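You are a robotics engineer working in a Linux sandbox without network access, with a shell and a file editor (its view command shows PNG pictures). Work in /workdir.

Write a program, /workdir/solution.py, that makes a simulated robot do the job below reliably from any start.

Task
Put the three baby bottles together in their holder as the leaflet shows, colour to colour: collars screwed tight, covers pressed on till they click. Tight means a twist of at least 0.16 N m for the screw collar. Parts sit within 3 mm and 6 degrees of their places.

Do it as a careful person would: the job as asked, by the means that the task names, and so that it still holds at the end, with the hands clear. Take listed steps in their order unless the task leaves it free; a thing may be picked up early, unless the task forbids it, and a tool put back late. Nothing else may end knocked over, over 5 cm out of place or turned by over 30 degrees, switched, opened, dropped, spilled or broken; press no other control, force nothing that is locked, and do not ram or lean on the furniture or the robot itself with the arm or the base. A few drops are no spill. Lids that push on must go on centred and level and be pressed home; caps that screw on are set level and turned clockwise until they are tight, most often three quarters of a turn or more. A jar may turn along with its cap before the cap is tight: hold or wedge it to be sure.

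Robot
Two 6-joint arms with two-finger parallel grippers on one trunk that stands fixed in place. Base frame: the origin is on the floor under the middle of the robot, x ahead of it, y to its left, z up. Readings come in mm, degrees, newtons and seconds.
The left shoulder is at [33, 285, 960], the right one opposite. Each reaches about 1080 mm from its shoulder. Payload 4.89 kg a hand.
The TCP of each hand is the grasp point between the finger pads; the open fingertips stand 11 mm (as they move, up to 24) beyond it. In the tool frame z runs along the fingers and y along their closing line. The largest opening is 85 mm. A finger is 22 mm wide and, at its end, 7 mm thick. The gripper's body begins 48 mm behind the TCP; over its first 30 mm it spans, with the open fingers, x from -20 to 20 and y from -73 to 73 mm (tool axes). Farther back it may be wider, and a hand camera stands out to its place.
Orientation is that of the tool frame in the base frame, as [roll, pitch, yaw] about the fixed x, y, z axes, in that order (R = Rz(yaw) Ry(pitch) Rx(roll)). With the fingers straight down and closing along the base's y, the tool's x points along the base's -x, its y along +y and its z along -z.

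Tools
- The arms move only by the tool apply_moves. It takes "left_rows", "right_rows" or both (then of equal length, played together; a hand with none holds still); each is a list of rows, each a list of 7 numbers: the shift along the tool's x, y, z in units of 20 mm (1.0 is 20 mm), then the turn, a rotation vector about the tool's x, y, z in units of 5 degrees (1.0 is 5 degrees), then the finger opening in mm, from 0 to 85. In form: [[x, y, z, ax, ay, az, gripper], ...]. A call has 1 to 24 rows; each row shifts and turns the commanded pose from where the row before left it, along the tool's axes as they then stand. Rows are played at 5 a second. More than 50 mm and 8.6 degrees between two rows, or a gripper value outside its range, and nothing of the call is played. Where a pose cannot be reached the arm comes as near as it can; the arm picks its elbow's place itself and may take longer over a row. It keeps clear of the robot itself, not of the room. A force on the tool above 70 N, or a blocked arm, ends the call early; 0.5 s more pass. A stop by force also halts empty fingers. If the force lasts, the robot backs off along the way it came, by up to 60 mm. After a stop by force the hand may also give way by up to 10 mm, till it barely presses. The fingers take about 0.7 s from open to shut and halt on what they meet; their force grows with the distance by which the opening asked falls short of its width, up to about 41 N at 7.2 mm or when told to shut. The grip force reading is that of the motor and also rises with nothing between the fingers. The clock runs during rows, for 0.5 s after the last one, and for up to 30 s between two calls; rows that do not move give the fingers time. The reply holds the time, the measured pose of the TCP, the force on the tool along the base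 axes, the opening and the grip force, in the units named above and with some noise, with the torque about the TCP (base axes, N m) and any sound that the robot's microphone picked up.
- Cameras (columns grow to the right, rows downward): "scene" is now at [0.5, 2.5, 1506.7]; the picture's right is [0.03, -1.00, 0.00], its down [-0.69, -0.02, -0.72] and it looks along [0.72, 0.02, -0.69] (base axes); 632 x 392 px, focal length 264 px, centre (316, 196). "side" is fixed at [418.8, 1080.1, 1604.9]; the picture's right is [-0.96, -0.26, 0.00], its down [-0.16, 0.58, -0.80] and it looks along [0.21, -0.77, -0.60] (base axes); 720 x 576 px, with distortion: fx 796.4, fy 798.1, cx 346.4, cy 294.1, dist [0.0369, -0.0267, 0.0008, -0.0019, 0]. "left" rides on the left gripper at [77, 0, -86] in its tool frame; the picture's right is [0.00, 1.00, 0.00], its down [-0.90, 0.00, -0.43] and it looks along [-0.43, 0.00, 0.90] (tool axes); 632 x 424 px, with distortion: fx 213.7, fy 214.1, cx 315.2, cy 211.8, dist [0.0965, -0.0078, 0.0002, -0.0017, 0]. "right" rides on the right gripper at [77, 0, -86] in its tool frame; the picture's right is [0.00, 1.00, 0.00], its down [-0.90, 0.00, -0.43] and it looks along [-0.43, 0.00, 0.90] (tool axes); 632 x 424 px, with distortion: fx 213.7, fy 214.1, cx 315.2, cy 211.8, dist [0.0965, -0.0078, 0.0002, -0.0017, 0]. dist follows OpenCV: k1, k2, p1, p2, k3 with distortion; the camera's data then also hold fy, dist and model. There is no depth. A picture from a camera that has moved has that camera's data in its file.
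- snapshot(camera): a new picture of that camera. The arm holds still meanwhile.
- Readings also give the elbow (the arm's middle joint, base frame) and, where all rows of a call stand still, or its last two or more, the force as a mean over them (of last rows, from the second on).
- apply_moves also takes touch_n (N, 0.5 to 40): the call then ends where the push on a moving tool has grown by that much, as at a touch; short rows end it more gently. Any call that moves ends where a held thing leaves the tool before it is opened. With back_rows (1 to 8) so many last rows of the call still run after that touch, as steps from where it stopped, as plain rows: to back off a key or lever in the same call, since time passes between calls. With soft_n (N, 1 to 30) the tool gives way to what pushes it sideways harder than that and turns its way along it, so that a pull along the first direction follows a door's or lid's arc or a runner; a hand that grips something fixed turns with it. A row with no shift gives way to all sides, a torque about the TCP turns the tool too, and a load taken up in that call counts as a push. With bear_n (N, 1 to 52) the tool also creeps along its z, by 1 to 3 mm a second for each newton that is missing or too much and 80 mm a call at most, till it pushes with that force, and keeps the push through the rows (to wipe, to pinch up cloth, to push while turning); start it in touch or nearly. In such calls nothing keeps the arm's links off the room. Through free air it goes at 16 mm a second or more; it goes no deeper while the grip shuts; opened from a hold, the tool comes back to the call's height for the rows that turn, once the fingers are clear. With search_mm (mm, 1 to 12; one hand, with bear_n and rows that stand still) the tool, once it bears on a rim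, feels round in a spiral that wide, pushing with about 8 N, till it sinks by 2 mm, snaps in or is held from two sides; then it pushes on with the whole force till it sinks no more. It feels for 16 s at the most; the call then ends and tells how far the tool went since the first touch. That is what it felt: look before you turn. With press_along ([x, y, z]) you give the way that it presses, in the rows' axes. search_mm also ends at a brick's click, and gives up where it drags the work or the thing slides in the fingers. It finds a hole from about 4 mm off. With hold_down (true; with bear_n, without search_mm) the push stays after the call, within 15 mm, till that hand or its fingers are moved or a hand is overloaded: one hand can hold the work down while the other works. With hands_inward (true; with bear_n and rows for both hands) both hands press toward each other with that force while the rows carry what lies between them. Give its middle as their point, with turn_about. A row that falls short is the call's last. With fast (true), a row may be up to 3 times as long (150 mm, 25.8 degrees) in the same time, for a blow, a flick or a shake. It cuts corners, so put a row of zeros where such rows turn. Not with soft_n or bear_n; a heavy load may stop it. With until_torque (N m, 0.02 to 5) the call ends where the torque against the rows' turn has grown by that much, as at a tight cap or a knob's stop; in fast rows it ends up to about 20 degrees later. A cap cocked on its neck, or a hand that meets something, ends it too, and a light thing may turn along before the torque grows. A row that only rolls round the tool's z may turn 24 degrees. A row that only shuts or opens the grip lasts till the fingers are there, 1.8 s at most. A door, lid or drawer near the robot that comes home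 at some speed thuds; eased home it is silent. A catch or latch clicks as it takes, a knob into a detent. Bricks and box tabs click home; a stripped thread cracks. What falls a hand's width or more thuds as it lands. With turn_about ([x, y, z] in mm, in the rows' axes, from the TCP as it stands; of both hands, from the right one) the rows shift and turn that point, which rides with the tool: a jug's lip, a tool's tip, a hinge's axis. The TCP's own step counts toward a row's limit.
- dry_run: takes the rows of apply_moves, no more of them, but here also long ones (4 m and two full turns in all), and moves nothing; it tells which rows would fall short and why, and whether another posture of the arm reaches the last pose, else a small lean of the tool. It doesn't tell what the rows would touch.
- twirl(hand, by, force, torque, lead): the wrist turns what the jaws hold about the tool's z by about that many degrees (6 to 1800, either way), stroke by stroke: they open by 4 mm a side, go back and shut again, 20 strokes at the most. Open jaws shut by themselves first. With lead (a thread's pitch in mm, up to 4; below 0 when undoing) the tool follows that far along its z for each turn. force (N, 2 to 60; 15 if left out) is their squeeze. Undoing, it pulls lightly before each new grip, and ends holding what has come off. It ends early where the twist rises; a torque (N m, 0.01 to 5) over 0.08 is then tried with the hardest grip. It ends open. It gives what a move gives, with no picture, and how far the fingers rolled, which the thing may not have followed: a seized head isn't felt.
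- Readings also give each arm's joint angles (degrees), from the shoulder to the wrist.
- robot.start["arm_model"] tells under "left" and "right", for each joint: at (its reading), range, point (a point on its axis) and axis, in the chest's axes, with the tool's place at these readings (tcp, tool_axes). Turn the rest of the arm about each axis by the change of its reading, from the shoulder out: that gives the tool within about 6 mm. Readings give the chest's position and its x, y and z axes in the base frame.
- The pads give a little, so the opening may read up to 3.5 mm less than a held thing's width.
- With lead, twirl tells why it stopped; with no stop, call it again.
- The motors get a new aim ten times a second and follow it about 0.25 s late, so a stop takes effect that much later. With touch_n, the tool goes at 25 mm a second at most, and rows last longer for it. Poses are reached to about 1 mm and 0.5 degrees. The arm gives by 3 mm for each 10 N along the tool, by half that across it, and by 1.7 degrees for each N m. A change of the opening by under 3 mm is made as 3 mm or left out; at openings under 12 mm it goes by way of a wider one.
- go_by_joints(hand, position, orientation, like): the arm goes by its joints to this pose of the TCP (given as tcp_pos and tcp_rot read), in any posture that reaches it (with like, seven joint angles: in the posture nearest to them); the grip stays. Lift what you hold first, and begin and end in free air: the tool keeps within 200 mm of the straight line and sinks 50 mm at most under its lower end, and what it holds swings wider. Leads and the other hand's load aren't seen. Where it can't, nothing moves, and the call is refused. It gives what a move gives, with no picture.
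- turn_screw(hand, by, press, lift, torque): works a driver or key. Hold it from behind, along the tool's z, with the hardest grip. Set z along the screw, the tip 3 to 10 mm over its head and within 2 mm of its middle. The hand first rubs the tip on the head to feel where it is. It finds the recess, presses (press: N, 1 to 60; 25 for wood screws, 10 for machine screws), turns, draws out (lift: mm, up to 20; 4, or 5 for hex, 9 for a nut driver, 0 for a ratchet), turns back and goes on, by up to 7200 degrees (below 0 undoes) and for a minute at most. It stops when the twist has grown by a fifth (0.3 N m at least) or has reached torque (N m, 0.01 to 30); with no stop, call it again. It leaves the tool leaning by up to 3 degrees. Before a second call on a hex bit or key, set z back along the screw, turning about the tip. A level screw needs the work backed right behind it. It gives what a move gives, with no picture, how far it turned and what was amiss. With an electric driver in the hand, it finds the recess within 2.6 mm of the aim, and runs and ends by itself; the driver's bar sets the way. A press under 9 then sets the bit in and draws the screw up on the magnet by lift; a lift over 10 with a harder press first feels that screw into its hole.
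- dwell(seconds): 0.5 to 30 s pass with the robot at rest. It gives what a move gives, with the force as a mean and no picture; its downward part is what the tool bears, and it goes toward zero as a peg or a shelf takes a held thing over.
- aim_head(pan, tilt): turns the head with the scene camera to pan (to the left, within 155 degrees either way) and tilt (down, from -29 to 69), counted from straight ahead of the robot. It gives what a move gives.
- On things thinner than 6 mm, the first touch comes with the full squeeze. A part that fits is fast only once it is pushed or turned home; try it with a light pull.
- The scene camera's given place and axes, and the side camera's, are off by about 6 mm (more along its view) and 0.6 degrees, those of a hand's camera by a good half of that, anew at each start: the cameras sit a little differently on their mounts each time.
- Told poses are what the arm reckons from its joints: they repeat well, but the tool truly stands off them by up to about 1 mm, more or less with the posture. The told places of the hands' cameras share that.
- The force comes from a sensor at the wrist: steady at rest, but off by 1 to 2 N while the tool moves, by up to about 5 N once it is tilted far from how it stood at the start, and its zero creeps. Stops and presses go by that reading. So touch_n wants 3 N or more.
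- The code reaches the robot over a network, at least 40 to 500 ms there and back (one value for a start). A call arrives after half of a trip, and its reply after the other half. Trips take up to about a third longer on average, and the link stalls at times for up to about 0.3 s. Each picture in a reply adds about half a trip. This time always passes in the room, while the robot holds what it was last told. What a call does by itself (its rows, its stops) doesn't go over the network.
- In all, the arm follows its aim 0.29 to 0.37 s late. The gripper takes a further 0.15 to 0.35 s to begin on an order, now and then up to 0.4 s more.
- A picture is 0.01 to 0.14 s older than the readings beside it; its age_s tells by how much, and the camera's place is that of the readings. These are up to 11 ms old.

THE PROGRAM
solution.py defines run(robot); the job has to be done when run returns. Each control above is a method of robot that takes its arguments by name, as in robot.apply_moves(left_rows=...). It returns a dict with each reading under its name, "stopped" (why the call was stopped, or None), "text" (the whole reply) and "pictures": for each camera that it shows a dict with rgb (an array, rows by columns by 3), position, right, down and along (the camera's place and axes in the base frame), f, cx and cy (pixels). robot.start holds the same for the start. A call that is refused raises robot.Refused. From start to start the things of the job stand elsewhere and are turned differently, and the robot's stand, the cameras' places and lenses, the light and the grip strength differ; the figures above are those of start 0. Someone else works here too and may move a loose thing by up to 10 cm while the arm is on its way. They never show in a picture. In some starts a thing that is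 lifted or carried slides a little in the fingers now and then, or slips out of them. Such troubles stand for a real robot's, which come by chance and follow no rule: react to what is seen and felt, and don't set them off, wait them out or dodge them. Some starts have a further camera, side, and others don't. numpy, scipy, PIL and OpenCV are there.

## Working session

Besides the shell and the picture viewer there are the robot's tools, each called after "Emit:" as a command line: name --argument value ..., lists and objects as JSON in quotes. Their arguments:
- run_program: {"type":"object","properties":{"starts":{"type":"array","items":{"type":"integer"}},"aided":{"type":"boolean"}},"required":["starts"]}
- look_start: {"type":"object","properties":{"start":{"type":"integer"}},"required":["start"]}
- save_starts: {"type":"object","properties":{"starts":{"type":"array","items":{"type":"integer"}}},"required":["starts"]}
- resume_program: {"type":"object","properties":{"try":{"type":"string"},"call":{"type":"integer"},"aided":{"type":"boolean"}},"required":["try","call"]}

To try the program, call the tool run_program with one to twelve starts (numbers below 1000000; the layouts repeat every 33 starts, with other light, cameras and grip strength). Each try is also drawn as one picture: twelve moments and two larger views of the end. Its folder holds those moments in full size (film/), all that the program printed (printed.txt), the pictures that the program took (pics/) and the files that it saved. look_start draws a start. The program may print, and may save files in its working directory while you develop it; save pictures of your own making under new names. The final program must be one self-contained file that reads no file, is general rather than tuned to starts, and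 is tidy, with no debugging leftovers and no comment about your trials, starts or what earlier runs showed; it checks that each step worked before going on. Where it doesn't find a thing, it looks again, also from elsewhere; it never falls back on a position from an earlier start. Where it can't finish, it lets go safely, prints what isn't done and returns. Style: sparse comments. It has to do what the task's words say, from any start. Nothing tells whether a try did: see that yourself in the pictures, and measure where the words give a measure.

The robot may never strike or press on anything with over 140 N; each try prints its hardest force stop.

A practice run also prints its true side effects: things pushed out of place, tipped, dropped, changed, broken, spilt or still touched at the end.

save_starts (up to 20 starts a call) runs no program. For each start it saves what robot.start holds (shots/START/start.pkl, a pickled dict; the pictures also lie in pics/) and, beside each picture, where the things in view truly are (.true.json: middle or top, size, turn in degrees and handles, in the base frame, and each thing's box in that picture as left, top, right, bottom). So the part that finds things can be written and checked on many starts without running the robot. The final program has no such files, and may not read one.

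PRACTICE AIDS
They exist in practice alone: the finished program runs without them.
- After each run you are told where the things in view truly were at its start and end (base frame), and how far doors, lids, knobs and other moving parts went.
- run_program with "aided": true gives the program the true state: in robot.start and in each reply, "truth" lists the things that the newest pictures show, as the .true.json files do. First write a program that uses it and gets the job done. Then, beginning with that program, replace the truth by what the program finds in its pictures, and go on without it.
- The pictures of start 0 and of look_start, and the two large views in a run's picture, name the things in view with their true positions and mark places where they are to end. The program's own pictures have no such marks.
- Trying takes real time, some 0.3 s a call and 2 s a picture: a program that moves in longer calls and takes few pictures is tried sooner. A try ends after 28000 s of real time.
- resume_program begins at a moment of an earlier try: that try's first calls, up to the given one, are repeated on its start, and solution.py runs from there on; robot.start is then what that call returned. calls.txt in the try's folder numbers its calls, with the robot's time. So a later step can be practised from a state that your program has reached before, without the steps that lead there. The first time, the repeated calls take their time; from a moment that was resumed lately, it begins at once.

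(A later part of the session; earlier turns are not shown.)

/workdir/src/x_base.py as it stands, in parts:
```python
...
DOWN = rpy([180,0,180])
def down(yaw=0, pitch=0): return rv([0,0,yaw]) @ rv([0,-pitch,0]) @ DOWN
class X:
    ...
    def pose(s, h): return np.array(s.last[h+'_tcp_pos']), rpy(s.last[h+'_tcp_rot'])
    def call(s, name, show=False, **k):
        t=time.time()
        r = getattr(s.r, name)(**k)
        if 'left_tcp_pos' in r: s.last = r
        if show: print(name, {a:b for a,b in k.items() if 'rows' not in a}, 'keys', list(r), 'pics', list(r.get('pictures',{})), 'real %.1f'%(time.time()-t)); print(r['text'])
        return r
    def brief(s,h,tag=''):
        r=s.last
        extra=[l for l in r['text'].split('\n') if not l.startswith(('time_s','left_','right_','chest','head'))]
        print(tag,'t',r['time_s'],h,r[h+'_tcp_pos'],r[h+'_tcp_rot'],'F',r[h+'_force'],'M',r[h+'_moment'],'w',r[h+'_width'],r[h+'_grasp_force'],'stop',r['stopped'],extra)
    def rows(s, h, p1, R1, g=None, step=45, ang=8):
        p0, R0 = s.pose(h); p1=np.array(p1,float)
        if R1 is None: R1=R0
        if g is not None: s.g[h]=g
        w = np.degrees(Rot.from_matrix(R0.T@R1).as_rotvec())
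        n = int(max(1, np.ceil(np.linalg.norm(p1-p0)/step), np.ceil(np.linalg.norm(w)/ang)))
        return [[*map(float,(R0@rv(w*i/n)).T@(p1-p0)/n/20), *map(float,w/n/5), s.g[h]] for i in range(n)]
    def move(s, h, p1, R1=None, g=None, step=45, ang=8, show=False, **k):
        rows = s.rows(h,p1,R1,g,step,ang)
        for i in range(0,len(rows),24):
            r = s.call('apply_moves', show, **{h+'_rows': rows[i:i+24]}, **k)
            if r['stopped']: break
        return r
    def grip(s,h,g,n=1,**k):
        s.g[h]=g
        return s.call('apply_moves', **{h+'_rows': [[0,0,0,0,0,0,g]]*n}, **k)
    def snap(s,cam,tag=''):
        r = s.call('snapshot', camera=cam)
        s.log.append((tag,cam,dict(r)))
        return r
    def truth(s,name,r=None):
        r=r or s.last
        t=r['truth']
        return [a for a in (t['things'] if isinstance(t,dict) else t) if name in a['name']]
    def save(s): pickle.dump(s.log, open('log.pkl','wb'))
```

```bash
cd /workdir; cut -c1-330 runs/005_start3/printed.txt | head -16
```

```text
 t 80.4 right [691.3, 76.7, 871.6] [179.8, 0.2, 180.0] F [-1.3, -0.9, 5.1] M [-0.03, 0.01, 0.02] w 49.2 32.4 stop None ["right joints allow a turn about the tool's z of: [140.0, -200.0]"]
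     TRUE [('collar', [691.0, 77.0, 858.0], 154.0, 0), ('feeding', [691.0, 77.0, 803.0], 108.0, 0), ('holder', [690.0, 77.0, 755.0], 157.0, 0), ('rubber', [692.0, 77.0, 876.0], 73.0, 0), ('vent', [691.0, 77.0, 828.0], 18.0, 0)] rel 314.0
F10 t 83.4 right [691.0, 77.1, 870.9] [180.0, -0.1, 100.1] F [-1.6, -0.9, 9.1] M [-0.04, 0.16, 0.05] w 49.2 32.8 stop None ["right joints allow a turn about the tool's z of: [60.0, -280.0]"]
     TRUE [('collar', [691.0, 78.0, 857.0], 74.0, 0), ('feeding', [691.0, 78.0, 803.0], 107.0, 0), ('holder', [690.0, 77.0, 755.0], 157.0, 0), ('rubber', [692.0, 77.0, 876.0], 72.0, 0), ('vent', [691.0, 78.0, 828.0], 18.0, 0)] rel 33.0
F10 t 85.6 right [691.0, 77.2, 870.6] [-179.9, 0.0, 60.0] F [-1.9, -1.3, 8.8] M [0.0, 0.08, 0.04] w 49.2 33.2 stop None ["right joints allow a turn about the tool's z of: [20.0, -320.0]"]
     TRUE [('collar', [691.0, 78.0, 857.0], 34.0, 0), ('feeding', [691.0, 78.0, 803.0], 106.0, 0), ('holder', [690.0, 77.0, 755.0], 157.0, 0), ('rubber', [692.0, 77.0, 876.0], 72.0, 0), ('vent', [691.0, 78.0, 828.0], 17.0, 0)] rel 72.0
F20 t 87.5 right [691.3, 77.6, 870.1] [179.9, -0.3, 50.3] F [-2.4, -1.6, 18.2] M [0.06, 0.1, 0.06] w 49.2 32.8 stop None ["right joints allow a turn about the tool's z of: [10.0, -330.0]"]
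     TRUE [('collar', [692.0, 78.0, 857.0], 24.0, 0), ('feeding', [691.0, 78.0, 803.0], 106.0, 0), ('holder', [690.0, 77.0, 755.0], 157.0, 0), ('rubber', [693.0, 78.0, 876.0], 71.0, 0), ('vent', [692.0, 78.0, 828.0], 17.0, 0)] rel 82.0
F20 t 89.3 right [691.5, 77.3, 869.3] [180.0, -0.4, 40.1] F [-1.8, -0.9, 18.3] M [0.03, 0.11, 0.05] w 49.2 33.2 stop None ["right joints allow a turn about the tool's z of: [0.0, -340.0]"]
     TRUE [('collar', [692.0, 78.0, 857.0], 14.0, 0), ('feeding', [691.0, 78.0, 803.0], 106.0, 0), ('holder', [690.0, 77.0, 755.0], 157.0, 0), ('rubber', [693.0, 77.0, 876.0], 71.0, 0), ('vent', [692.0, 78.0, 828.0], 16.0, 0)] rel 92.0
F30 t 91.1 right [692.0, 76.6, 860.4] [-179.5, -0.3, 33.3] F [-3.2, 0.9, 23.3] M [0.03, 0.06, 0.04] w 48.3 30.1 stop None ['right hand out of reach, approached as far as the arm can: row 5 (row 5: joint 6 at its end (1 is at the shoulder); short by 0.0 mm and 3.0 degrees)', "right joints allow a turn about the tool's z of: [0.0,
     TRUE [('collar', [692.0, 77.0, 856.0], 1.0, 1), ('feeding', [692.0, 77.0, 803.0], 105.0, 1), ('holder', [690.0, 77.0, 755.0], 157.0, 0), ('rubber', [693.0, 76.0, 876.0], 70.0, 1), ('vent', [692.0, 77.0, 828.0], 16.0, 1)] rel 104.0
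F30 t 93.0 right [692.7, 75.7, 859.4] [-179.4, -0.6, 33.2] F [-5.1, -0.8, 27.9] M [0.15, 0.04, -0.01] w 48.3 30.0 stop None ['right hand out of reach, approached as far as the arm can: row 4 (row 4: joint 6 at its end (1 is at the shoulder); short by 0.0 mm and 5.0 degrees)', "right joints allow a turn about the tool's z of: [0.
     TRUE [('collar', [693.0, 76.0, 856.0], 1.0, 1), ('feeding', [692.0, 77.0, 803.0], 105.0, 1), ('holder', [691.0, 77.0, 755.0], 157.0, 0), ('rubber', [694.0, 75.0, 876.0], 70.0, 1), ('vent', [693.0, 76.0, 828.0], 15.0, 1)] rel 104.0
F40 t 94.6 right [692.7, 75.6, 851.1] [-179.3, -0.6, 33.2] F [-3.3, 1.6, 28.5] M [0.18, 0.18, 0.05] w 48.1 29.5 stop None ['right hand out of reach, approached as far as the arm can: row 4 (row 4: joint 6 at its end (1 is at the shoulder); short by 0.0 mm and 5.0 degrees)', "right joints allow a turn about the tool's z of: [0.0,
     TRUE [('collar', [692.0, 75.0, 856.0], 0.0, 1), ('feeding', [692.0, 76.0, 802.0], 105.0, 1), ('holder', [691.0, 77.0, 755.0], 157.0, 0), ('rubber', [693.0, 75.0, 875.0], 71.0, 1), ('vent', [693.0, 75.0, 827.0], 16.0, 1)] rel 105.0
```

```bash
cd /workdir; cat >> src/x_base.py <<'E'
def short(x,h,tag=''):
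    r=x.last
    extra=[l[:110] for l in r['text'].split('\n') if not l.startswith(('time_s','left_','right_','chest','head')) and 'joints allow' not in l]
    print(tag,'t',r['time_s'],r[h+'_tcp_pos'],r[h+'_tcp_rot'],'F',r[h+'_force'],'M',r[h+'_moment'],'w',r[h+'_width'],r[h+'_grasp_force'],extra)
X.brief=short
E
cat > src/e3.py <<'E'
def tr(x):
    r=x.call('snapshot',camera='scene'); o=[]
    for name in ('collar','feeding','holder'):
        t=min(x.truth(name,r),key=lambda a:np.linalg.norm(np.array(a['centre'][:2])-[690,77]))
        o.append((name,t['centre'],t['yaw'],t['tilt']))
    print('     TRUE',o, 'rel',(o[1][2]-o[0][2]+46)%360)
def run(robot):
    x = X(robot); x.g['right']=0
    p,R=x.pose('right')
    x.grip('right',62); x.move('right',[690.5,77,872],down(170)); x.grip('right',0); x.grip('right',0,3)
    x.brief('right'); tr(x)
    for F,n,a in ((10,8,4),(15,2,2),(15,2,2),(15,2,2),(15,2,2),(15,2,2),(15,2,2),(20,2,1),(20,2,1),(20,2,1)):
        x.call('apply_moves',right_rows=[[0,0,0,0,0,0,0]]*3+[[0,0,0,0,0,a,0]]*n,bear_n=F); x.brief('right',f'F{F}'); tr(x)
E
cat src/x_base.py src/e3.py > solution.py
```

```text
(no output)
```

Emit:
resume_program --try "004_start3" --call 79 --aided true

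```text
start 3: the program ran to its end; ended at 110 s after 25 calls; force stops 0; side effects: bb collar pink is still touched; picture: runs/006_start3/film.png
truly, at the start (base frame, mm): bottle holder middle [690.0, 77.0, 755.0], turned 157.0 degrees; feeding bottle middle [771.0, 446.0, 799.0], turned -116.0 degrees; vent tube middle [789.0, -87.0, 757.0], turned 50.0 degrees; rubber teat middle [662.0, -101.0, 768.0], turned -17.0 degrees; feeding bottle middle [736.0, 293.0, 799.0], turned 88.0 degrees; vent tube middle [485.0, -198.0, 782.0], turned 19.0 degrees; rubber teat middle [823.0, -380.0, 760.0], turned -89.0 degrees; feeding bottle middle [640.0, 508.0, 799.0], turned -86.0 degrees; vent tube middle [841.0, -223.0, 782.0], turned -18.0 degrees; rubber teat middle [738.0, -234.0, 768.0], turned 73.0 degrees; screw collar middle [839.0, -311.0, 755.0], turned -2.0 degrees; teat cover middle [637.0, 288.0, 771.0], turned 106.0 degrees; screw collar middle [553.0, -106.0, 758.0], turned 154.0 degrees; teat cover middle [540.0, 398.0, 771.0], turned -89.0 degrees; screw collar middle [576.0, -380.0, 750.0], turned -15.0 degrees; teat cover middle [572.0, 515.0, 771.0], turned 86.0 degrees
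truly, at the end (base frame, mm): bottle holder middle [691.0, 77.0, 755.0], turned 157.0 degrees; feeding bottle middle [771.0, 446.0, 799.0], turned -116.0 degrees; vent tube middle [789.0, -87.0, 757.0], turned 50.0 degrees; rubber teat middle [662.0, -101.0, 768.0], turned -17.0 degrees; feeding bottle middle [691.0, 78.0, 803.0], turned 103.0 degrees; feeding bottle middle [640.0, 508.0, 799.0], turned -86.0 degrees; vent tube middle [841.0, -223.0, 782.0], turned -18.0 degrees; rubber teat middle [692.0, 77.0, 876.0], turned 68.0 degrees; screw collar middle [839.0, -311.0, 755.0], turned -2.0 degrees; teat cover middle [637.0, 288.0, 771.0], turned 106.0 degrees; screw collar middle [691.0, 77.0, 855.0], turned -154.0 degrees; teat cover middle [540.0, 398.0, 771.0], turned -89.0 degrees; teat cover middle [572.0, 515.0, 771.0], turned 86.0 degrees; bottle drying board middle [646.0, 406.0, 744.0], turned -86.0 degrees; teat drying board middle [665.0, -220.0, 777.0], turned -90.0 degrees; bottle leaflet middle [1025.0, 118.0, 873.0], turned -89.0 degrees
 -6.0, 0), ('feeding', [691.0, 77.0, 803.0], 107.0, 0), ('holder', [690.0, 77.0, 755.0], 157.0, 0)] rel 159.0
F15 t 94.6 [691.0, 77.5, 866.6] [-180.0, 0.2, 170.2] F [-1.4, -0.8, 14.7] M [0.02, 0.01, 0.03] w 48.8 32.5 []
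     TRUE [('collar', [691.0, 78.0, 856.0], -25.0, 0), ('feeding', [691.0, 78.0, 803.0], 107.0, 0), ('holder', [690.0, 77.0, 755.0], 157.0, 0)] rel 178.0
F15 t 96.4 [691.3, 76.9, 866.3] [179.9, 0.0, 150.2] F [-2.1, -0.6, 14.6] M [0.06, -0.04, 0.07] w 48.8 32.8 []
     TRUE [('collar', [692.0, 77.0, 856.0], -45.0, 0), ('feeding', [691.0, 77.0, 803.0], 106.0, 0), ('holder', [690.0, 77.0, 755.0], 157.0, 0)] rel 197.0
F15 t 98.2 [691.1, 77.3, 866.0] [179.7, -0.1, 130.3] F [-1.3, -0.9, 16.5] M [-0.01, 0.03, 0.05] w 48.8 32.6 []
     TRUE [('collar', [691.0, 77.0, 856.0], -65.0, 0), ('feeding', [691.0, 78.0, 803.0], 106.0, 0), ('holder', [690.0, 77.0, 755.0], 157.0, 0)] rel 217.0
F15 t 100.1 [691.4, 77.4, 865.8] [-180.0, -0.1, 110.3] F [-1.7, -1.2, 14.5] M [-0.06, 0.06, 0.05] w 48.8 32.8 []
     TRUE [('collar', [692.0, 78.0, 856.0], -85.0, 0), ('feeding', [691.0, 78.0, 803.0], 105.0, 0), ('holder', [690.0, 77.0, 755.0], 157.0, 0)] rel 236.0
F15 t 101.9 [691.0, 77.0, 865.5] [179.8, -0.3, 90.3] F [-0.9, -0.2, 15.1] M [0.05, 0.02, 0.05] w 48.8 32.7 []
     TRUE [('collar', [691.0, 77.0, 856.0], -105.0, 0), ('feeding', [691.0, 77.0, 803.0], 105.0, 0), ('holder', [690.0, 77.0, 755.0], 157.0, 0)] rel 256.0
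F15 t 104.0 [691.4, 77.0, 865.3] [-180.0, -0.2, 70.3] F [-1.1, 0.2, 14.6] M [-0.01, 0.05, 0.02] w 48.8 31.8 []
     TRUE [('collar', [692.0, 77.0, 856.0], -125.0, 0), ('feeding', [691.0, 77.0, 803.0], 104.0, 0), ('holder', [690.0, 77.0, 755.0], 157.0, 0)] rel 275.0
F20 t 105.8 [691.5, 77.3, 864.4] [-179.9, -0.3, 60.4] F [-2.2, -0.4, 20.1] M [-0.04, 0.08, 0.05] w 48.8 31.3 []
     TRUE [('collar', [692.0, 77.0, 855.0], -133.0, 0), ('feeding', [691.0, 78.0, 803.0], 104.0, 0), ('holder', [690.0, 77.0, 755.0], 157.0, 0)] rel 283.0
F20 t 107.6 [691.4, 77.6, 864.3] [180.0, -0.1, 50.0] F [-1.7, -1.2, 20.6] M [0.02, -0.02, 0.03] w 48.8 31.8 []
     TRUE [('collar', [692.0, 78.0, 855.0], -144.0, 0), ('feeding', [691.0, 78.0, 803.0], 104.0, 0), ('holder', [690.0, 77.0, 755.0], 157.0, 0)] rel 294.0
F20 t 109.7 [691.1, 77.4, 864.2] [179.9, -0.3, 40.1] F [-0.9, -0.2, 20.5] M [-0.04, 0.14, 0.05] w 48.8 31.8 []
     TRUE [('collar', [691.0, 77.0, 855.0], -154.0, 0), ('feeding', [691.0, 78.0, 803.0], 103.0, 0), ('holder', [691.0, 77.0, 755.0], 157.0, 0)] rel 303.0
```

```bash
cd /workdir; cut -c1-250 $(ls -d runs/*/ | tail -1)printed.txt | head -12
```

```text
 t 89.6 [690.8, 77.0, 868.3] [179.9, 0.1, -10.0] F [-0.4, -0.4, -0.3] M [0.07, -0.08, 0.01] w 48.8 32.6 []
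     TRUE [('collar', [691.0, 77.0, 858.0], 154.0, 0), ('feeding', [691.0, 77.0, 803.0], 108.0, 0), ('holder', [690.0, 77.0, 755.0], 157.0, 0)] rel 0.0
F10 t 92.7 [690.9, 77.3, 866.9] [179.9, 0.0, -169.8] F [-1.7, -1.4, 8.8] M [0.08, 0.03, 0.05] w 48.8 32.7 []
     TRUE [('collar', [691.0, 77.0, 857.0], -6.0, 0), ('feeding', [691.0, 77.0, 803.0], 107.0, 0), ('holder', [690.0, 77.0, 755.0], 157.0, 0)] rel 159.0
F15 t 94.6 [691.0, 77.5, 866.6] [-180.0, 0.2, 170.2] F [-1.4, -0.8, 14.7] M [0.02, 0.01, 0.03] w 48.8 32.5 []
     TRUE [('collar', [691.0, 78.0, 856.0], -25.0, 0), ('feeding', [691.0, 78.0, 803.0], 107.0, 0), ('holder', [690.0, 77.0, 755.0], 157.0, 0)] rel 178.0
F15 t 96.4 [691.3, 76.9, 866.3] [179.9, 0.0, 150.2] F [-2.1, -0.6, 14.6] M [0.06, -0.04, 0.07] w 48.8 32.8 []
     TRUE [('collar', [692.0, 77.0, 856.0], -45.0, 0), ('feeding', [691.0, 77.0, 803.0], 106.0, 0), ('holder', [690.0, 77.0, 755.0], 157.0, 0)] rel 197.0
F15 t 98.2 [691.1, 77.3, 866.0] [179.7, -0.1, 130.3] F [-1.3, -0.9, 16.5] M [-0.01, 0.03, 0.05] w 48.8 32.6 []
     TRUE [('collar', [691.0, 77.0, 856.0], -65.0, 0), ('feeding', [691.0, 78.0, 803.0], 106.0, 0), ('holder', [690.0, 77.0, 755.0], 157.0, 0)] rel 217.0
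F15 t 100.1 [691.4, 77.4, 865.8] [-180.0, -0.1, 110.3] F [-1.7, -1.2, 14.5] M [-0.06, 0.06, 0.05] w 48.8 32.8 []
     TRUE [('collar', [692.0, 78.0, 856.0], -85.0, 0), ('feeding', [691.0, 78.0, 803.0], 105.0, 0), ('holder', [690.0, 77.0, 755.0], 157.0, 0)] rel 236.0
```

```bash
cd /workdir; tail -3 runs/006_start3/calls.txt; head -2 runs/006_start3/calls.txt; python3 - <<'E'
s=open('src/e3.py').read()
s=s.replace("x.grip('right',62); x.move('right',[690.5,77,872],down(170))","x.grip('right',62); x.move('right',[690.5,77,868],down(0)); x.move('right',[690.5,77,868],down(120))")
s=s.replace("((10,8,4),(15,2,2),(15,2,2),(15,2,2),(15,2,2),(15,2,2),(15,2,2),(20,2,1),(20,2,1),(20,2,1))","((15,2,2),)*14")
open('src/e3.py','w').write(s)
E
cat src/x_base.py src/e3.py > solution.py
```

```text
102 107.7 s snapshot
103 109.7 s apply_moves
104 109.7 s snapshot
1 1.3 s apply_moves
2 2.8 s apply_moves
```

Emit:
resume_program --try "006_start3" --call 103 --aided true

```text
start 3: the program ran to its end; ended at 149 s after 34 calls; force stops 0; side effects: bb collar pink is still touched; picture: runs/007_start3/film.png
truly, at the start (base frame, mm): bottle holder middle [690.0, 77.0, 755.0], turned 157.0 degrees; feeding bottle middle [771.0, 446.0, 799.0], turned -116.0 degrees; vent tube middle [789.0, -87.0, 757.0], turned 50.0 degrees; rubber teat middle [662.0, -101.0, 768.0], turned -17.0 degrees; feeding bottle middle [736.0, 293.0, 799.0], turned 88.0 degrees; vent tube middle [485.0, -198.0, 782.0], turned 19.0 degrees; rubber teat middle [823.0, -380.0, 760.0], turned -89.0 degrees; feeding bottle middle [640.0, 508.0, 799.0], turned -86.0 degrees; vent tube middle [841.0, -223.0, 782.0], turned -18.0 degrees; rubber teat middle [738.0, -234.0, 768.0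], turned 73.0 degrees; screw collar middle [839.0, -311.0, 755.0], turned -2.0 degrees; teat cover middle [637.0, 288.0, 771.0], turned 106.0 degrees; screw collar middle [553.0, -106.0, 758.0], turned 154.0 degrees; teat cover middle [540.0, 398.0, 771.0], turned -89.0 degrees; screw collar middle [576.0, -380.0, 750.0], turned -15.0 degrees; teat cover middle [572.0, 515.0, 771.0], turned 86.0 degrees
truly, at the end (base frame, mm): bottle holder middle [691.0, 77.0, 755.0], turned 157.0 degrees; feeding bottle middle [771.0, 446.0, 799.0], turned -116.0 degrees; vent tube middle [789.0, -87.0, 757.0], turned 50.0 degrees; rubber teat middle [662.0, -101.0, 768.0], turned -17.0 degrees; feeding bottle middle [691.0, 77.0, 803.0], turned 49.0 degrees; feeding bottle middle [640.0, 508.0, 799.0], turned -86.0 degrees; vent tube middle [841.0, -223.0, 782.0], turned -18.0 degrees; rubber teat middle [691.0, 77.0, 876.0], turned 14.0 degrees; teat cover middle [637.0, 288.0, 771.0], turned 106.0 degrees; screw collar middle [691.0, 77.0, 853.0], turned -64.0 degrees; teat cover middle [540.0, 398.0, 771.0], turned -89.0 degrees; teat cover middle [572.0, 515.0, 771.0], turned 86.0 degrees; bottle drying board middle [646.0, 406.0, 744.0], turned -86.0 degrees; teat drying board middle [665.0, -220.0, 777.0], turned -90.0 degrees; bottle leaflet middle [1025.0, 118.0, 873.0], turned -89.0 degrees; purple towel middle [958.0, 472.0, 758.0], its own corners [[936.0, 540.0, 743.0], [866.0, 393.0, 743.0], [1076.0, 375.0, 743.0], [956.0, 527.0, 788.0]], 32% lying open
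157.0, 0)] rel 41.0
F15 t 134.2 [689.8, 76.9, 867.6] [179.8, 0.4, -179.8] F [-0.9, 0.7, 14.5] M [-0.02, -0.07, 0.04] w 49.2 33.2 []
     TRUE [('collar', [691.0, 77.0, 854.0], 84.0, 0), ('feeding', [691.0, 77.0, 803.0], 99.0, 0), ('holder', [691.0, 77.0, 755.0], 157.0, 0)] rel 61.0
F15 t 136.1 [690.3, 77.5, 867.1] [-180.0, 0.3, 160.4] F [-0.1, -0.3, 15.5] M [-0.01, -0.01, 0.04] w 49.2 33.0 []
     TRUE [('collar', [691.0, 77.0, 854.0], 64.0, 0), ('feeding', [691.0, 77.0, 803.0], 98.0, 0), ('holder', [691.0, 77.0, 755.0], 157.0, 0)] rel 80.0
F15 t 137.9 [690.2, 77.3, 866.9] [179.8, -0.1, 140.2] F [-0.4, -1.2, 14.4] M [0.06, -0.09, 0.03] w 49.2 33.0 []
     TRUE [('collar', [691.0, 77.0, 854.0], 44.0, 0), ('feeding', [691.0, 77.0, 803.0], 98.0, 0), ('holder', [691.0, 77.0, 755.0], 157.0, 0)] rel 100.0
F15 t 139.8 [690.4, 76.8, 867.0] [179.8, -0.1, 120.1] F [-0.5, 0.6, 13.9] M [0.03, -0.17, 0.05] w 48.8 32.9 []
     TRUE [('collar', [691.0, 77.0, 854.0], 23.0, 0), ('feeding', [691.0, 77.0, 803.0], 97.0, 0), ('holder', [691.0, 77.0, 755.0], 157.0, 0)] rel 120.0
F15 t 141.6 [690.4, 77.2, 866.7] [179.8, 0.0, 100.3] F [0.1, -0.4, 14.1] M [0.16, 0.03, 0.04] w 48.8 33.1 []
     TRUE [('collar', [691.0, 77.0, 854.0], 3.0, 0), ('feeding', [691.0, 77.0, 803.0], 97.0, 0), ('holder', [691.0, 77.0, 755.0], 157.0, 0)] rel 140.0
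F15 t 143.6 [690.2, 77.2, 866.5] [179.7, -0.3, 80.2] F [-0.4, -0.6, 14.5] M [0.03, 0.05, 0.08] w 48.8 32.7 []
     TRUE [('collar', [690.0, 77.0, 853.0], -17.0, 0), ('feeding', [690.0, 77.0, 803.0], 96.0, 0), ('holder', [691.0, 77.0, 755.0], 157.0, 0)] rel 159.0
F15 t 145.5 [690.5, 76.9, 866.5] [180.0, -0.2, 60.5] F [0.6, -0.7, 14.6] M [-0.01, -0.06, 0.1] w 48.8 32.8 []
     TRUE [('collar', [691.0, 77.0, 853.0], -36.0, 0), ('feeding', [691.0, 77.0, 803.0], 77.0, 0), ('holder', [691.0, 77.0, 755.0], 157.0, 0)] rel 159.0
F15 t 147.3 [690.7, 77.3, 866.3] [179.9, -0.1, 40.5] F [-0.4, -0.3, 13.9] M [0.06, -0.1, 0.11] w 48.8 32.0 []
     TRUE [('collar', [690.0, 77.0, 853.0], -57.0, 0), ('feeding', [690.0, 77.0, 803.0], 56.0, 0), ('holder', [691.0, 77.0, 755.0], 157.0, 0)] rel 159.0
F15 t 149.1 [691.3, 76.6, 866.1] [-179.8, -0.3, 33.3] F [-0.7, 0.7, 15.6] M [-0.06, -0.05, 0.07] w 48.8 33.0 ['right hand out of reach, approached as far as the arm can: row 4 (row 4: joint 6 at its end (1 is at the shoul']
     TRUE [('collar', [691.0, 77.0, 853.0], -64.0, 0), ('feeding', [691.0, 77.0, 803.0], 49.0, 0), ('holder', [691.0, 77.0, 755.0], 157.0, 0)] rel 159.0
```

```bash
cd /workdir; cut -c1-250 $(ls -d runs/*/ | tail -1)printed.txt | head -18
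```

```text
 t 123.0 [689.7, 76.7, 869.1] [180.0, -0.2, -59.9] F [-0.7, 0.0, 0.2] M [0.04, -0.12, 0.01] w 49.2 32.8 []
     TRUE [('collar', [690.0, 77.0, 856.0], -156.0, 0), ('feeding', [690.0, 77.0, 803.0], 101.0, 0), ('holder', [691.0, 77.0, 755.0], 157.0, 0)] rel 303.0
F15 t 124.8 [690.5, 77.0, 868.3] [-179.9, -0.1, -79.6] F [-2.2, -1.5, 14.5] M [-0.02, 0.11, 0.05] w 49.2 32.6 []
     TRUE [('collar', [690.0, 77.0, 855.0], -176.0, 0), ('feeding', [690.0, 77.0, 803.0], 101.0, 0), ('holder', [691.0, 77.0, 755.0], 157.0, 0)] rel 323.0
F15 t 126.7 [690.4, 77.1, 868.0] [-179.9, 0.2, -99.7] F [-0.1, -1.8, 13.8] M [0.09, -0.08, 0.03] w 49.2 32.6 []
     TRUE [('collar', [690.0, 78.0, 855.0], 164.0, 0), ('feeding', [690.0, 78.0, 803.0], 100.0, 0), ('holder', [691.0, 77.0, 755.0], 157.0, 0)] rel 342.0
F15 t 128.7 [690.4, 77.0, 867.8] [180.0, 0.3, -119.8] F [-1.2, -1.2, 14.8] M [0.05, -0.02, 0.03] w 49.2 31.9 []
     TRUE [('collar', [691.0, 78.0, 855.0], 144.0, 0), ('feeding', [691.0, 78.0, 803.0], 100.0, 0), ('holder', [691.0, 77.0, 755.0], 157.0, 0)] rel 2.0
F15 t 130.5 [689.9, 76.6, 868.0] [-180.0, 0.5, -139.6] F [-0.5, 0.6, 14.6] M [0.03, -0.02, 0.04] w 49.2 33.1 []
     TRUE [('collar', [691.0, 77.0, 855.0], 124.0, 0), ('feeding', [691.0, 77.0, 803.0], 99.0, 0), ('holder', [691.0, 77.0, 755.0], 157.0, 0)] rel 21.0
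F15 t 132.4 [690.2, 76.9, 867.9] [179.9, 0.2, -159.6] F [-0.3, -0.8, 14.0] M [-0.07, -0.14, 0.05] w 49.2 32.5 []
     TRUE [('collar', [691.0, 77.0, 854.0], 104.0, 0), ('feeding', [691.0, 77.0, 803.0], 99.0, 0), ('holder', [691.0, 77.0, 755.0], 157.0, 0)] rel 41.0
F15 t 134.2 [689.8, 76.9, 867.6] [179.8, 0.4, -179.8] F [-0.9, 0.7, 14.5] M [-0.02, -0.07, 0.04] w 49.2 33.2 []
     TRUE [('collar', [691.0, 77.0, 854.0], 84.0, 0), ('feeding', [691.0, 77.0, 803.0], 99.0, 0), ('holder', [691.0, 77.0, 755.0], 157.0, 0)] rel 61.0
F15 t 136.1 [690.3, 77.5, 867.1] [-180.0, 0.3, 160.4] F [-0.1, -0.3, 15.5] M [-0.01, -0.01, 0.04] w 49.2 33.0 []
     TRUE [('collar', [691.0, 77.0, 854.0], 64.0, 0), ('feeding', [691.0, 77.0, 803.0], 98.0, 0), ('holder', [691.0, 77.0, 755.0], 157.0, 0)] rel 80.0
F15 t 137.9 [690.2, 77.3, 866.9] [179.8, -0.1, 140.2] F [-0.4, -1.2, 14.4] M [0.06, -0.09, 0.03] w 49.2 33.0 []
     TRUE [('collar', [691.0, 77.0, 854.0], 44.0, 0), ('feeding', [691.0, 77.0, 803.0], 98.0, 0), ('holder', [691.0, 77.0, 755.0], 157.0, 0)] rel 100.0
```

```bash
cd /workdir; tail -2 runs/007_start3/calls.txt; cat > src/e3.py <<'E'
def tr(x):
    r=x.call('snapshot',camera='scene'); o=[]
    for name in ('collar','feeding','holder'):
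        t=min(x.truth(name,r),key=lambda a:np.linalg.norm(np.array(a['centre'][:2])-[690,77]))
        o.append((name,t['centre'],t['yaw'],t['tilt']))
    print('     TRUE',o, 'rel',(o[1][2]-o[0][2]+46)%360)
def run(robot):
    x = X(robot); x.g['right']=0
    x.grip('right',62); x.move('right',[690.8,77,881],down(-60)); x.move('right',[690.8,77,881],down(30)); x.snap('right'); x.grip('right',0); x.grip('right',0,3)
    x.brief('right'); tr(x); x.snap('right')
    for F,n,a in ((10,1,0),(20,3,1),(30,3,1),(30,3,1),(40,3,1),(40,3,1),(50,3,1),(50,3,1)):
        x.call('apply_moves',right_rows=[[0,0,0,0,0,0,0]]*3+[[0,0,0,0,0,a,0]]*n,bear_n=F); x.brief('right',f'F{F}'); tr(x)
    x.snap('right')
E
cat src/x_base.py src/e3.py > solution.py
```

```text
136 149.1 s apply_moves
137 149.1 s snapshot
```

Emit:
resume_program --try "007_start3" --call 137 --aided true

```text
start 3: the program ran to its end; ended at 177 s after 25 calls; force stops 0; side effects: bb collar pink is still touched; picture: runs/008_start3/film.png
truly, at the start (base frame, mm): bottle holder middle [690.0, 77.0, 755.0], turned 157.0 degrees; feeding bottle middle [771.0, 446.0, 799.0], turned -116.0 degrees; vent tube middle [789.0, -87.0, 757.0], turned 50.0 degrees; rubber teat middle [662.0, -101.0, 768.0], turned -17.0 degrees; feeding bottle middle [736.0, 293.0, 799.0], turned 88.0 degrees; vent tube middle [485.0, -198.0, 782.0], turned 19.0 degrees; rubber teat middle [823.0, -380.0, 760.0], turned -89.0 degrees; feeding bottle middle [640.0, 508.0, 799.0], turned -86.0 degrees; vent tube middle [841.0, -223.0, 782.0], turned -18.0 degrees; rubber teat middle [738.0, -234.0, 768.0], turned 73.0 degrees; screw collar middle [839.0, -311.0, 755.0], turned -2.0 degrees; teat cover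 middle [637.0, 288.0, 771.0], turned 106.0 degrees; screw collar middle [553.0, -106.0, 758.0], turned 154.0 degrees; teat cover middle [540.0, 398.0, 771.0], turned -89.0 degrees; screw collar middle [576.0, -380.0, 750.0], turned -15.0 degrees; teat cover middle [572.0, 515.0, 771.0], turned 86.0 degrees
truly, at the end (base frame, mm): bottle holder middle [691.0, 77.0, 755.0], turned 157.0 degrees; feeding bottle middle [771.0, 446.0, 799.0], turned -116.0 degrees; vent tube middle [789.0, -87.0, 757.0], turned 50.0 degrees; rubber teat middle [662.0, -101.0, 768.0], turned -17.0 degrees; feeding bottle middle [692.0, 78.0, 803.0], turned -34.0 degrees; feeding bottle middle [640.0, 508.0, 799.0], turned -86.0 degrees; vent tube middle [841.0, -223.0, 782.0], turned -18.0 degrees; rubber teat middle [691.0, 78.0, 876.0], turned -70.0 degrees; teat cover middle [637.0, 288.0, 771.0], turned 106.0 degrees; screw collar middle [692.0, 78.0, 853.0], turned -168.0 degrees; teat cover middle [540.0, 398.0, 771.0], turned -89.0 degrees; screw collar middle [576.0, -380.0, 750.0], turned -15.0 degrees; teat cover middle [572.0, 515.0, 771.0], turned 86.0 degrees; bottle drying board middle [646.0, 406.0, 744.0], turned -86.0 degrees; teat drying board middle [665.0, -220.0, 777.0], turned -90.0 degrees; bottle leaflet middle [1025.0, 118.0, 873.0], turned -89.0 degrees
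 t 160.8 [690.6, 76.7, 881.5] [-179.7, -0.1, -149.8] F [-0.4, 0.0, -0.7] M [0.03, -0.06, 0.02] w 44.9 33.0 []
     TRUE [('collar', [691.0, 77.0, 854.0], -64.0, 0), ('feeding', [691.0, 77.0, 803.0], 49.0, 0), ('holder', [691.0, 77.0, 755.0], 157.0, 0)] rel 159.0
F10 t 162.5 [690.6, 76.9, 881.4] [-179.6, 0.1, -149.8] F [-2.3, -1.3, 10.4] M [-0.05, -0.01, 0.02] w 44.9 33.1 []
     TRUE [('collar', [691.0, 77.0, 854.0], -64.0, 0), ('feeding', [691.0, 77.0, 803.0], 49.0, 0), ('holder', [691.0, 77.0, 755.0], 157.0, 0)] rel 159.0
F20 t 164.5 [690.7, 77.9, 880.2] [-180.0, 0.1, -164.4] F [-3.3, -0.2, 19.2] M [0.06, 0.06, 0.23] w 44.9 32.5 []
     TRUE [('collar', [691.0, 78.0, 853.0], -79.0, 0), ('feeding', [691.0, 78.0, 803.0], 43.0, 0), ('holder', [691.0, 77.0, 755.0], 157.0, 0)] rel 168.0
F30 t 166.8 [691.9, 78.3, 879.1] [179.8, 0.3, -179.5] F [-3.8, -1.2, 28.2] M [0.1, -0.09, 0.19] w 44.9 32.5 []
     TRUE [('collar', [692.0, 78.0, 853.0], -93.0, 1), ('feeding', [692.0, 78.0, 803.0], 37.0, 1), ('holder', [691.0, 77.0, 755.0], 157.0, 0)] rel 176.0
F30 t 168.8 [691.0, 77.9, 878.7] [180.0, 0.3, 165.7] F [-5.6, -1.8, 28.5] M [-0.06, 0.02, 0.32] w 44.9 32.4 []
     TRUE [('collar', [691.0, 78.0, 853.0], -108.0, 0), ('feeding', [691.0, 78.0, 803.0], 26.0, 0), ('holder', [691.0, 77.0, 755.0], 157.0, 0)] rel 180.0
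F40 t 170.9 [691.5, 77.9, 878.5] [179.9, 0.2, 150.8] F [-7.5, -3.2, 40.8] M [-0.16, 0.11, 0.41] w 44.9 32.4 []
     TRUE [('collar', [691.0, 78.0, 853.0], -122.0, 0), ('feeding', [691.0, 78.0, 803.0], 11.0, 0), ('holder', [691.0, 77.0, 755.0], 157.0, 0)] rel 179.0
F40 t 172.9 [691.4, 77.8, 878.2] [179.8, 0.3, 135.8] F [-4.3, -2.8, 39.6] M [-0.18, 0.31, 0.23] w 44.9 33.1 []
     TRUE [('collar', [691.0, 78.0, 853.0], -138.0, 0), ('feeding', [691.0, 78.0, 803.0], -4.0, 0), ('holder', [691.0, 77.0, 755.0], 157.0, 0)] rel 180.0
F50 t 174.9 [691.4, 78.1, 878.4] [179.8, -0.1, 121.0] F [-6.5, -3.3, 49.0] M [-0.23, 0.34, 0.51] w 44.9 32.3 []
     TRUE [('collar', [691.0, 78.0, 853.0], -152.0, 0), ('feeding', [691.0, 78.0, 803.0], -18.0, 0), ('holder', [691.0, 77.0, 755.0], 157.0, 0)] rel 180.0
F50 t 176.9 [691.9, 78.3, 878.3] [179.8, -0.2, 105.7] F [-6.4, -3.7, 51.1] M [-0.2, 0.53, 0.32] w 44.9 32.7 []
     TRUE [('collar', [692.0, 78.0, 853.0], -168.0, 0), ('feeding', [692.0, 78.0, 803.0], -34.0, 0), ('holder', [691.0, 77.0, 755.0], 157.0, 0)] rel 180.0
```

```bash
cd /workdir; cut -c1-250 $(ls -d runs/*/ | tail -1)printed.txt | head -8
```

```text
 t 160.8 [690.6, 76.7, 881.5] [-179.7, -0.1, -149.8] F [-0.4, 0.0, -0.7] M [0.03, -0.06, 0.02] w 44.9 33.0 []
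     TRUE [('collar', [691.0, 77.0, 854.0], -64.0, 0), ('feeding', [691.0, 77.0, 803.0], 49.0, 0), ('holder', [691.0, 77.0, 755.0], 157.0, 0)] rel 159.0
F10 t 162.5 [690.6, 76.9, 881.4] [-179.6, 0.1, -149.8] F [-2.3, -1.3, 10.4] M [-0.05, -0.01, 0.02] w 44.9 33.1 []
     TRUE [('collar', [691.0, 77.0, 854.0], -64.0, 0), ('feeding', [691.0, 77.0, 803.0], 49.0, 0), ('holder', [691.0, 77.0, 755.0], 157.0, 0)] rel 159.0
F20 t 164.5 [690.7, 77.9, 880.2] [-180.0, 0.1, -164.4] F [-3.3, -0.2, 19.2] M [0.06, 0.06, 0.23] w 44.9 32.5 []
     TRUE [('collar', [691.0, 78.0, 853.0], -79.0, 0), ('feeding', [691.0, 78.0, 803.0], 43.0, 0), ('holder', [691.0, 77.0, 755.0], 157.0, 0)] rel 168.0
F30 t 166.8 [691.9, 78.3, 879.1] [179.8, 0.3, -179.5] F [-3.8, -1.2, 28.2] M [0.1, -0.09, 0.19] w 44.9 32.5 []
     TRUE [('collar', [692.0, 78.0, 853.0], -93.0, 1), ('feeding', [692.0, 78.0, 803.0], 37.0, 1), ('holder', [691.0, 77.0, 755.0], 157.0, 0)] rel 176.0
```

```bash
cd /workdir; tail -2 runs/008_start3/calls.txt; cat > src/e3.py <<'E'
def tr(x):
    r=x.call('snapshot',camera='scene'); o=[]
    for name in ('cover','collar','feeding','holder'):
        t=min(x.truth(name,r),key=lambda a:np.linalg.norm(np.array(a['centre'][:2])-[690,77]))
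        o.append((name,t['centre'],t['yaw'],t['tilt']))
    print('     TRUE',o)
def run(robot):
    x = X(robot); x.g['right']=0
    x.grip('right',62); x.move('right',[690.8,77,960],down(-60)); x.move('right',[600,-300,1000],down(0))
    h='left'; H=[691.5,77.5]
    x.move(h,[540,398,900],DOWN,75); x.move(h,[540,398,780],DOWN); x.snap(h); x.grip(h,0); x.brief(h,'grip'); x.move(h,[540,398,960],DOWN); x.snap(h)
    x.move(h,[*H,960],DOWN);x.move(h,[*H,935],DOWN); x.snap(h); tr(x)
    x.move(h,[*H,870],DOWN,step=4,touch_n=4); x.brief(h,'touch'); tr(x); x.snap(h)
    for F in (6,10,14,18,22,26):
        x.grip(h,0,4,bear_n=F); x.brief(h,f'F{F}'); tr(x)
    x.snap(h)
    x.grip(h,70); x.move(h,[*H,960],DOWN); x.snap(h); tr(x)
    ring=np.array([690,77])+84*np.array([np.cos(np.radians(157)),np.sin(np.radians(157))])
    x.move(h,[*ring,960],down(-23),80); x.move(h,[*ring,776],down(-23)); x.snap(h); x.grip(h,0); x.brief(h,'ring'); tr(x)
    x.move(h,[*(ring+[-30,0]),776],down(-23),step=5); x.brief(h,'drag'); tr(x)
    x.move(h,[*(ring+[-90,0]),776],down(-23),step=5); x.brief(h,'drag'); tr(x)
    x.grip(h,80); x.move(h,[*(ring+[-90,0]),960],down(-23)); x.move(h,[600,300,1000],DOWN)
E
cat src/x_base.py src/e3.py > solution.py
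```

```text
161 177.0 s snapshot
162 177.3 s snapshot
```

Emit:
resume_program --try "008_start3" --call 161 --aided true

```text
start 3: the program ran to its end; ended at 229 s after 45 calls; force stops 0; side effects: none; picture: runs/009_start3/film.png
truly, at the start (base frame, mm): bottle holder middle [690.0, 77.0, 755.0], turned 157.0 degrees; feeding bottle middle [771.0, 446.0, 799.0], turned -116.0 degrees; vent tube middle [789.0, -87.0, 757.0], turned 50.0 degrees; rubber teat middle [662.0, -101.0, 768.0], turned -17.0 degrees; feeding bottle middle [736.0, 293.0, 799.0], turned 88.0 degrees; vent tube middle [485.0, -198.0, 782.0], turned 19.0 degrees; rubber teat middle [823.0, -380.0, 760.0], turned -89.0 degrees; feeding bottle middle [640.0, 508.0, 799.0], turned -86.0 degrees; vent tube middle [841.0, -223.0, 782.0], turned -18.0 degrees; rubber teat middle [738.0, -234.0, 768.0], turned 73.0 degrees; screw collar middle [839.0, -311.0, 755.0], turned -2.0 degrees; teat cover middle [637.0, 288.0, 771.0], turned 106.0 degrees; screw collar middle [553.0, -106.0, 758.0], turned 154.0 degrees; teat cover middle [540.0, 398.0, 771.0], turned -89.0 degrees; screw collar middle [576.0, -380.0, 750.0], turned -15.0 degrees; teat cover middle [572.0, 515.0, 771.0], turned 86.0 degrees
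truly, at the end (base frame, mm): bottle holder middle [601.0, 77.0, 755.0], turned 157.0 degrees; feeding bottle middle [771.0, 446.0, 799.0], turned -116.0 degrees; vent tube middle [789.0, -87.0, 757.0], turned 50.0 degrees; rubber teat middle [662.0, -101.0, 768.0], turned -17.0 degrees; feeding bottle middle [602.0, 77.0, 803.0], turned -34.0 degrees; rubber teat middle [823.0, -380.0, 760.0], turned -89.0 degrees; feeding bottle middle [640.0, 508.0, 799.0], turned -86.0 degrees; vent tube middle [841.0, -223.0, 782.0], turned -18.0 degrees; screw collar middle [839.0, -311.0, 755.0], turned -2.0 degrees; teat cover middle [637.0, 288.0, 771.0], turned 106.0 degrees; screw collar middle [602.0, 77.0, 854.0], turned -167.0 degrees; teat cover middle [602.0, 77.0, 880.0], turned -89.0 degrees; screw collar middle [576.0, -380.0, 750.0], turned -15.0 degrees; teat cover middle [572.0, 515.0, 771.0], turned 86.0 degrees; teat drying board middle [665.0, -220.0, 777.0], turned -90.0 degrees; bottle drying board middle [646.0, 406.0, 744.0], turned -86.0 degrees
 50.4 33.0 []
     TRUE [('cover', [693.0, 77.0, 881.0], -89.0, 0), ('collar', [692.0, 78.0, 853.0], -168.0, 0), ('feeding', [692.0, 78.0, 803.0], -34.0, 0), ('holder', [692.0, 78.0, 755.0], 157.0, 0)]
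F14 t 205.1 [692.3, 77.5, 889.1] [-180.0, 0.2, -179.9] F [-2.0, -0.2, 13.7] M [-0.01, 0.13, 0.02] w 50.4 32.5 []
     TRUE [('cover', [693.0, 78.0, 881.0], -89.0, 0), ('collar', [693.0, 78.0, 853.0], -168.0, 0), ('feeding', [693.0, 78.0, 803.0], -34.0, 0), ('holder', [692.0, 78.0, 755.0], 157.0, 0)]
F18 t 206.7 [692.4, 77.0, 889.0] [179.9, 0.4, -179.9] F [-1.6, 1.0, 17.6] M [0.06, 0.1, 0.01] w 50.4 32.7 []
     TRUE [('cover', [693.0, 77.0, 881.0], -89.0, 0), ('collar', [693.0, 77.0, 853.0], -168.0, 0), ('feeding', [693.0, 77.0, 803.0], -34.0, 0), ('holder', [692.0, 78.0, 755.0], 157.0, 0)]
F22 t 208.3 [692.9, 77.3, 888.2] [-180.0, 0.6, -179.9] F [-1.7, -0.1, 20.6] M [0.01, 0.04, 0.01] w 50.4 33.2 []
     TRUE [('cover', [694.0, 77.0, 881.0], -89.0, 1), ('collar', [693.0, 78.0, 853.0], -168.0, 0), ('feeding', [693.0, 78.0, 803.0], -34.0, 0), ('holder', [692.0, 78.0, 755.0], 157.0, 0)]
F26 t 210.0 [693.3, 77.1, 884.6] [179.9, 0.6, -179.9] F [-1.8, 0.0, 21.9] M [0.09, 0.06, 0.02] w 50.4 33.4 ['heard: snap']
     TRUE [('cover', [694.0, 77.0, 880.0], -89.0, 1), ('collar', [693.0, 77.0, 853.0], -168.0, 1), ('feeding', [693.0, 77.0, 803.0], -34.0, 1), ('holder', [692.0, 78.0, 755.0], 157.0, 0)]
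     TRUE [('cover', [692.0, 77.0, 880.0], -89.0, 0), ('collar', [692.0, 77.0, 854.0], -168.0, 0), ('feeding', [692.0, 77.0, 803.0], -34.0, 0), ('holder', [692.0, 78.0, 755.0], 157.0, 0)]
ring t 218.6 [612.7, 110.5, 776.3] [-179.9, -0.2, 156.9] F [0.2, -1.2, 0.1] M [0.18, 0.11, -0.06] w 59.1 32.1 []
     TRUE [('cover', [692.0, 77.0, 880.0], -89.0, 0), ('collar', [692.0, 77.0, 854.0], -168.0, 0), ('feeding', [692.0, 77.0, 803.0], -34.0, 0), ('holder', [691.0, 77.0, 755.0], 157.0, 0)]
drag t 220.8 [582.9, 109.6, 776.3] [-179.9, 0.0, 157.0] F [1.5, -0.3, 0.0] M [-0.11, 0.07, 0.07] w 59.1 32.9 []
     TRUE [('cover', [662.0, 76.0, 880.0], -89.0, 0), ('collar', [662.0, 76.0, 854.0], -167.0, 0), ('feeding', [662.0, 76.0, 803.0], -34.0, 0), ('holder', [662.0, 76.0, 755.0], 157.0, 0)]
drag t 224.2 [522.1, 110.1, 776.3] [179.9, -0.1, 157.0] F [1.6, -1.1, 0.2] M [-0.15, 0.09, 0.03] w 59.1 33.0 []
     TRUE [('cover', [602.0, 76.0, 880.0], -89.0, 0), ('collar', [602.0, 77.0, 854.0], -167.0, 0), ('feeding', [602.0, 77.0, 803.0], -34.0, 0), ('holder', [601.0, 77.0, 755.0], 157.0, 0)]
```

```bash
cd /workdir; cut -c1-250 $(ls -d runs/*/ | tail -1)printed.txt | head -14
```

```text
grip t 189.2 [539.4, 398.0, 779.4] [180.0, -0.2, -179.9] F [0.7, -0.5, 0.3] M [0.06, 0.11, 0.02] w 48.1 31.8 []
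     TRUE [('cover', [692.0, 77.0, 927.0], -89.0, 0), ('collar', [692.0, 78.0, 854.0], -168.0, 0), ('feeding', [692.0, 78.0, 803.0], -34.0, 0), ('holder', [692.0, 78.0, 755.0], 157.0, 0)]
touch t 200.1 [691.8, 77.4, 889.7] [179.8, 0.1, -179.9] F [0.0, 0.1, 1.0] M [0.02, 0.07, 0.01] w 50.4 33.1 ['stopped in row 14 (left hand): the force on the tool changed by as much as was asked; the commanded pose now l']
     TRUE [('cover', [692.0, 77.0, 882.0], -89.0, 0), ('collar', [692.0, 78.0, 854.0], -168.0, 0), ('feeding', [692.0, 78.0, 803.0], -34.0, 0), ('holder', [692.0, 78.0, 755.0], 157.0, 0)]
F6 t 201.8 [691.9, 77.3, 889.5] [179.8, 0.1, -179.9] F [-0.6, 0.5, 5.9] M [0.01, 0.1, 0.0] w 50.4 33.0 []
     TRUE [('cover', [692.0, 77.0, 881.0], -89.0, 0), ('collar', [692.0, 78.0, 853.0], -168.0, 0), ('feeding', [692.0, 78.0, 803.0], -34.0, 0), ('holder', [692.0, 78.0, 755.0], 157.0, 0)]
F10 t 203.4 [692.1, 77.1, 889.4] [179.8, 0.1, -179.9] F [-1.1, 0.6, 10.2] M [0.03, 0.15, 0.02] w 50.4 33.0 []
     TRUE [('cover', [693.0, 77.0, 881.0], -89.0, 0), ('collar', [692.0, 78.0, 853.0], -168.0, 0), ('feeding', [692.0, 78.0, 803.0], -34.0, 0), ('holder', [692.0, 78.0, 755.0], 157.0, 0)]
F14 t 205.1 [692.3, 77.5, 889.1] [-180.0, 0.2, -179.9] F [-2.0, -0.2, 13.7] M [-0.01, 0.13, 0.02] w 50.4 32.5 []
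     TRUE [('cover', [693.0, 78.0, 881.0], -89.0, 0), ('collar', [693.0, 78.0, 853.0], -168.0, 0), ('feeding', [693.0, 78.0, 803.0], -34.0, 0), ('holder', [692.0, 78.0, 755.0], 157.0, 0)]
F18 t 206.7 [692.4, 77.0, 889.0] [179.9, 0.4, -179.9] F [-1.6, 1.0, 17.6] M [0.06, 0.1, 0.01] w 50.4 32.7 []
     TRUE [('cover', [693.0, 77.0, 881.0], -89.0, 0), ('collar', [693.0, 77.0, 853.0], -168.0, 0), ('feeding', [693.0, 77.0, 803.0], -34.0, 0), ('holder', [692.0, 78.0, 755.0], 157.0, 0)]
F22 t 208.3 [692.9, 77.3, 888.2] [-180.0, 0.6, -179.9] F [-1.7, -0.1, 20.6] M [0.01, 0.04, 0.01] w 50.4 33.2 []
     TRUE [('cover', [694.0, 77.0, 881.0], -89.0, 1), ('collar', [693.0, 78.0, 853.0], -168.0, 0), ('feeding', [693.0, 78.0, 803.0], -34.0, 0), ('holder', [692.0, 78.0, 755.0], 157.0, 0)]
```

```bash
cd /workdir; cat >> src/x_base.py <<'E'
def both(x, L, Rr):
    (pl,Rl),(pr,Rr_)=L,Rr
    a=x.rows('left',pl,Rl); b=x.rows('right',pr,Rr_)
    n=max(len(a),len(b))
    a+=[[0]*6+[x.g['left']]]*(n-len(a)); b+=[[0]*6+[x.g['right']]]*(n-len(b))
    for i in range(0,n,24): r=x.call('apply_moves',left_rows=a[i:i+24],right_rows=b[i:i+24])
    return r
def look(x,h,tag=''):
    r=x.call('snapshot',camera=h); p=dict(r['pictures'][h]); p.update(hand=h,tag=tag,tcp=x.last[h+'_tcp_pos'],rot=x.last[h+'_tcp_rot'],width=x.last[h+'_width'],q=x.last[h+'_joint angles'],truth=r.get('truth'))
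    x.log.append(p); return p
E
cat > src/e4.py <<'E'
def run(robot):
    x = X(robot)
    V=[((620,330,1000),0,0),((700,420,960),80,0),((780,330,980),150,0),((700,330,980),60,-0),((700,260,960),-80,0),((760,330,930),0,15),((640,200,930),-40,0)]
    V=[((620,330,1000),0,0),((700,260,960),-80,0),((640,230,930),-30,0),((700,440,960),80,0),((780,330,980),150,0),((720,330,980),70,0),((780,360,930),0,15)]
    for p,yaw,t in V:
        both(x,((p[0],p[1]+30,p[2]),down(-yaw,t)),((p[0],-p[1]+60,p[2]),down(yaw,t))); x.brief('left'); x.brief('right')
        if yaw!=70: look(x,'left'); look(x,'right')
    x.save()
E
cat src/x_base.py src/e4.py > solution.py
```

```text
(no output)
```

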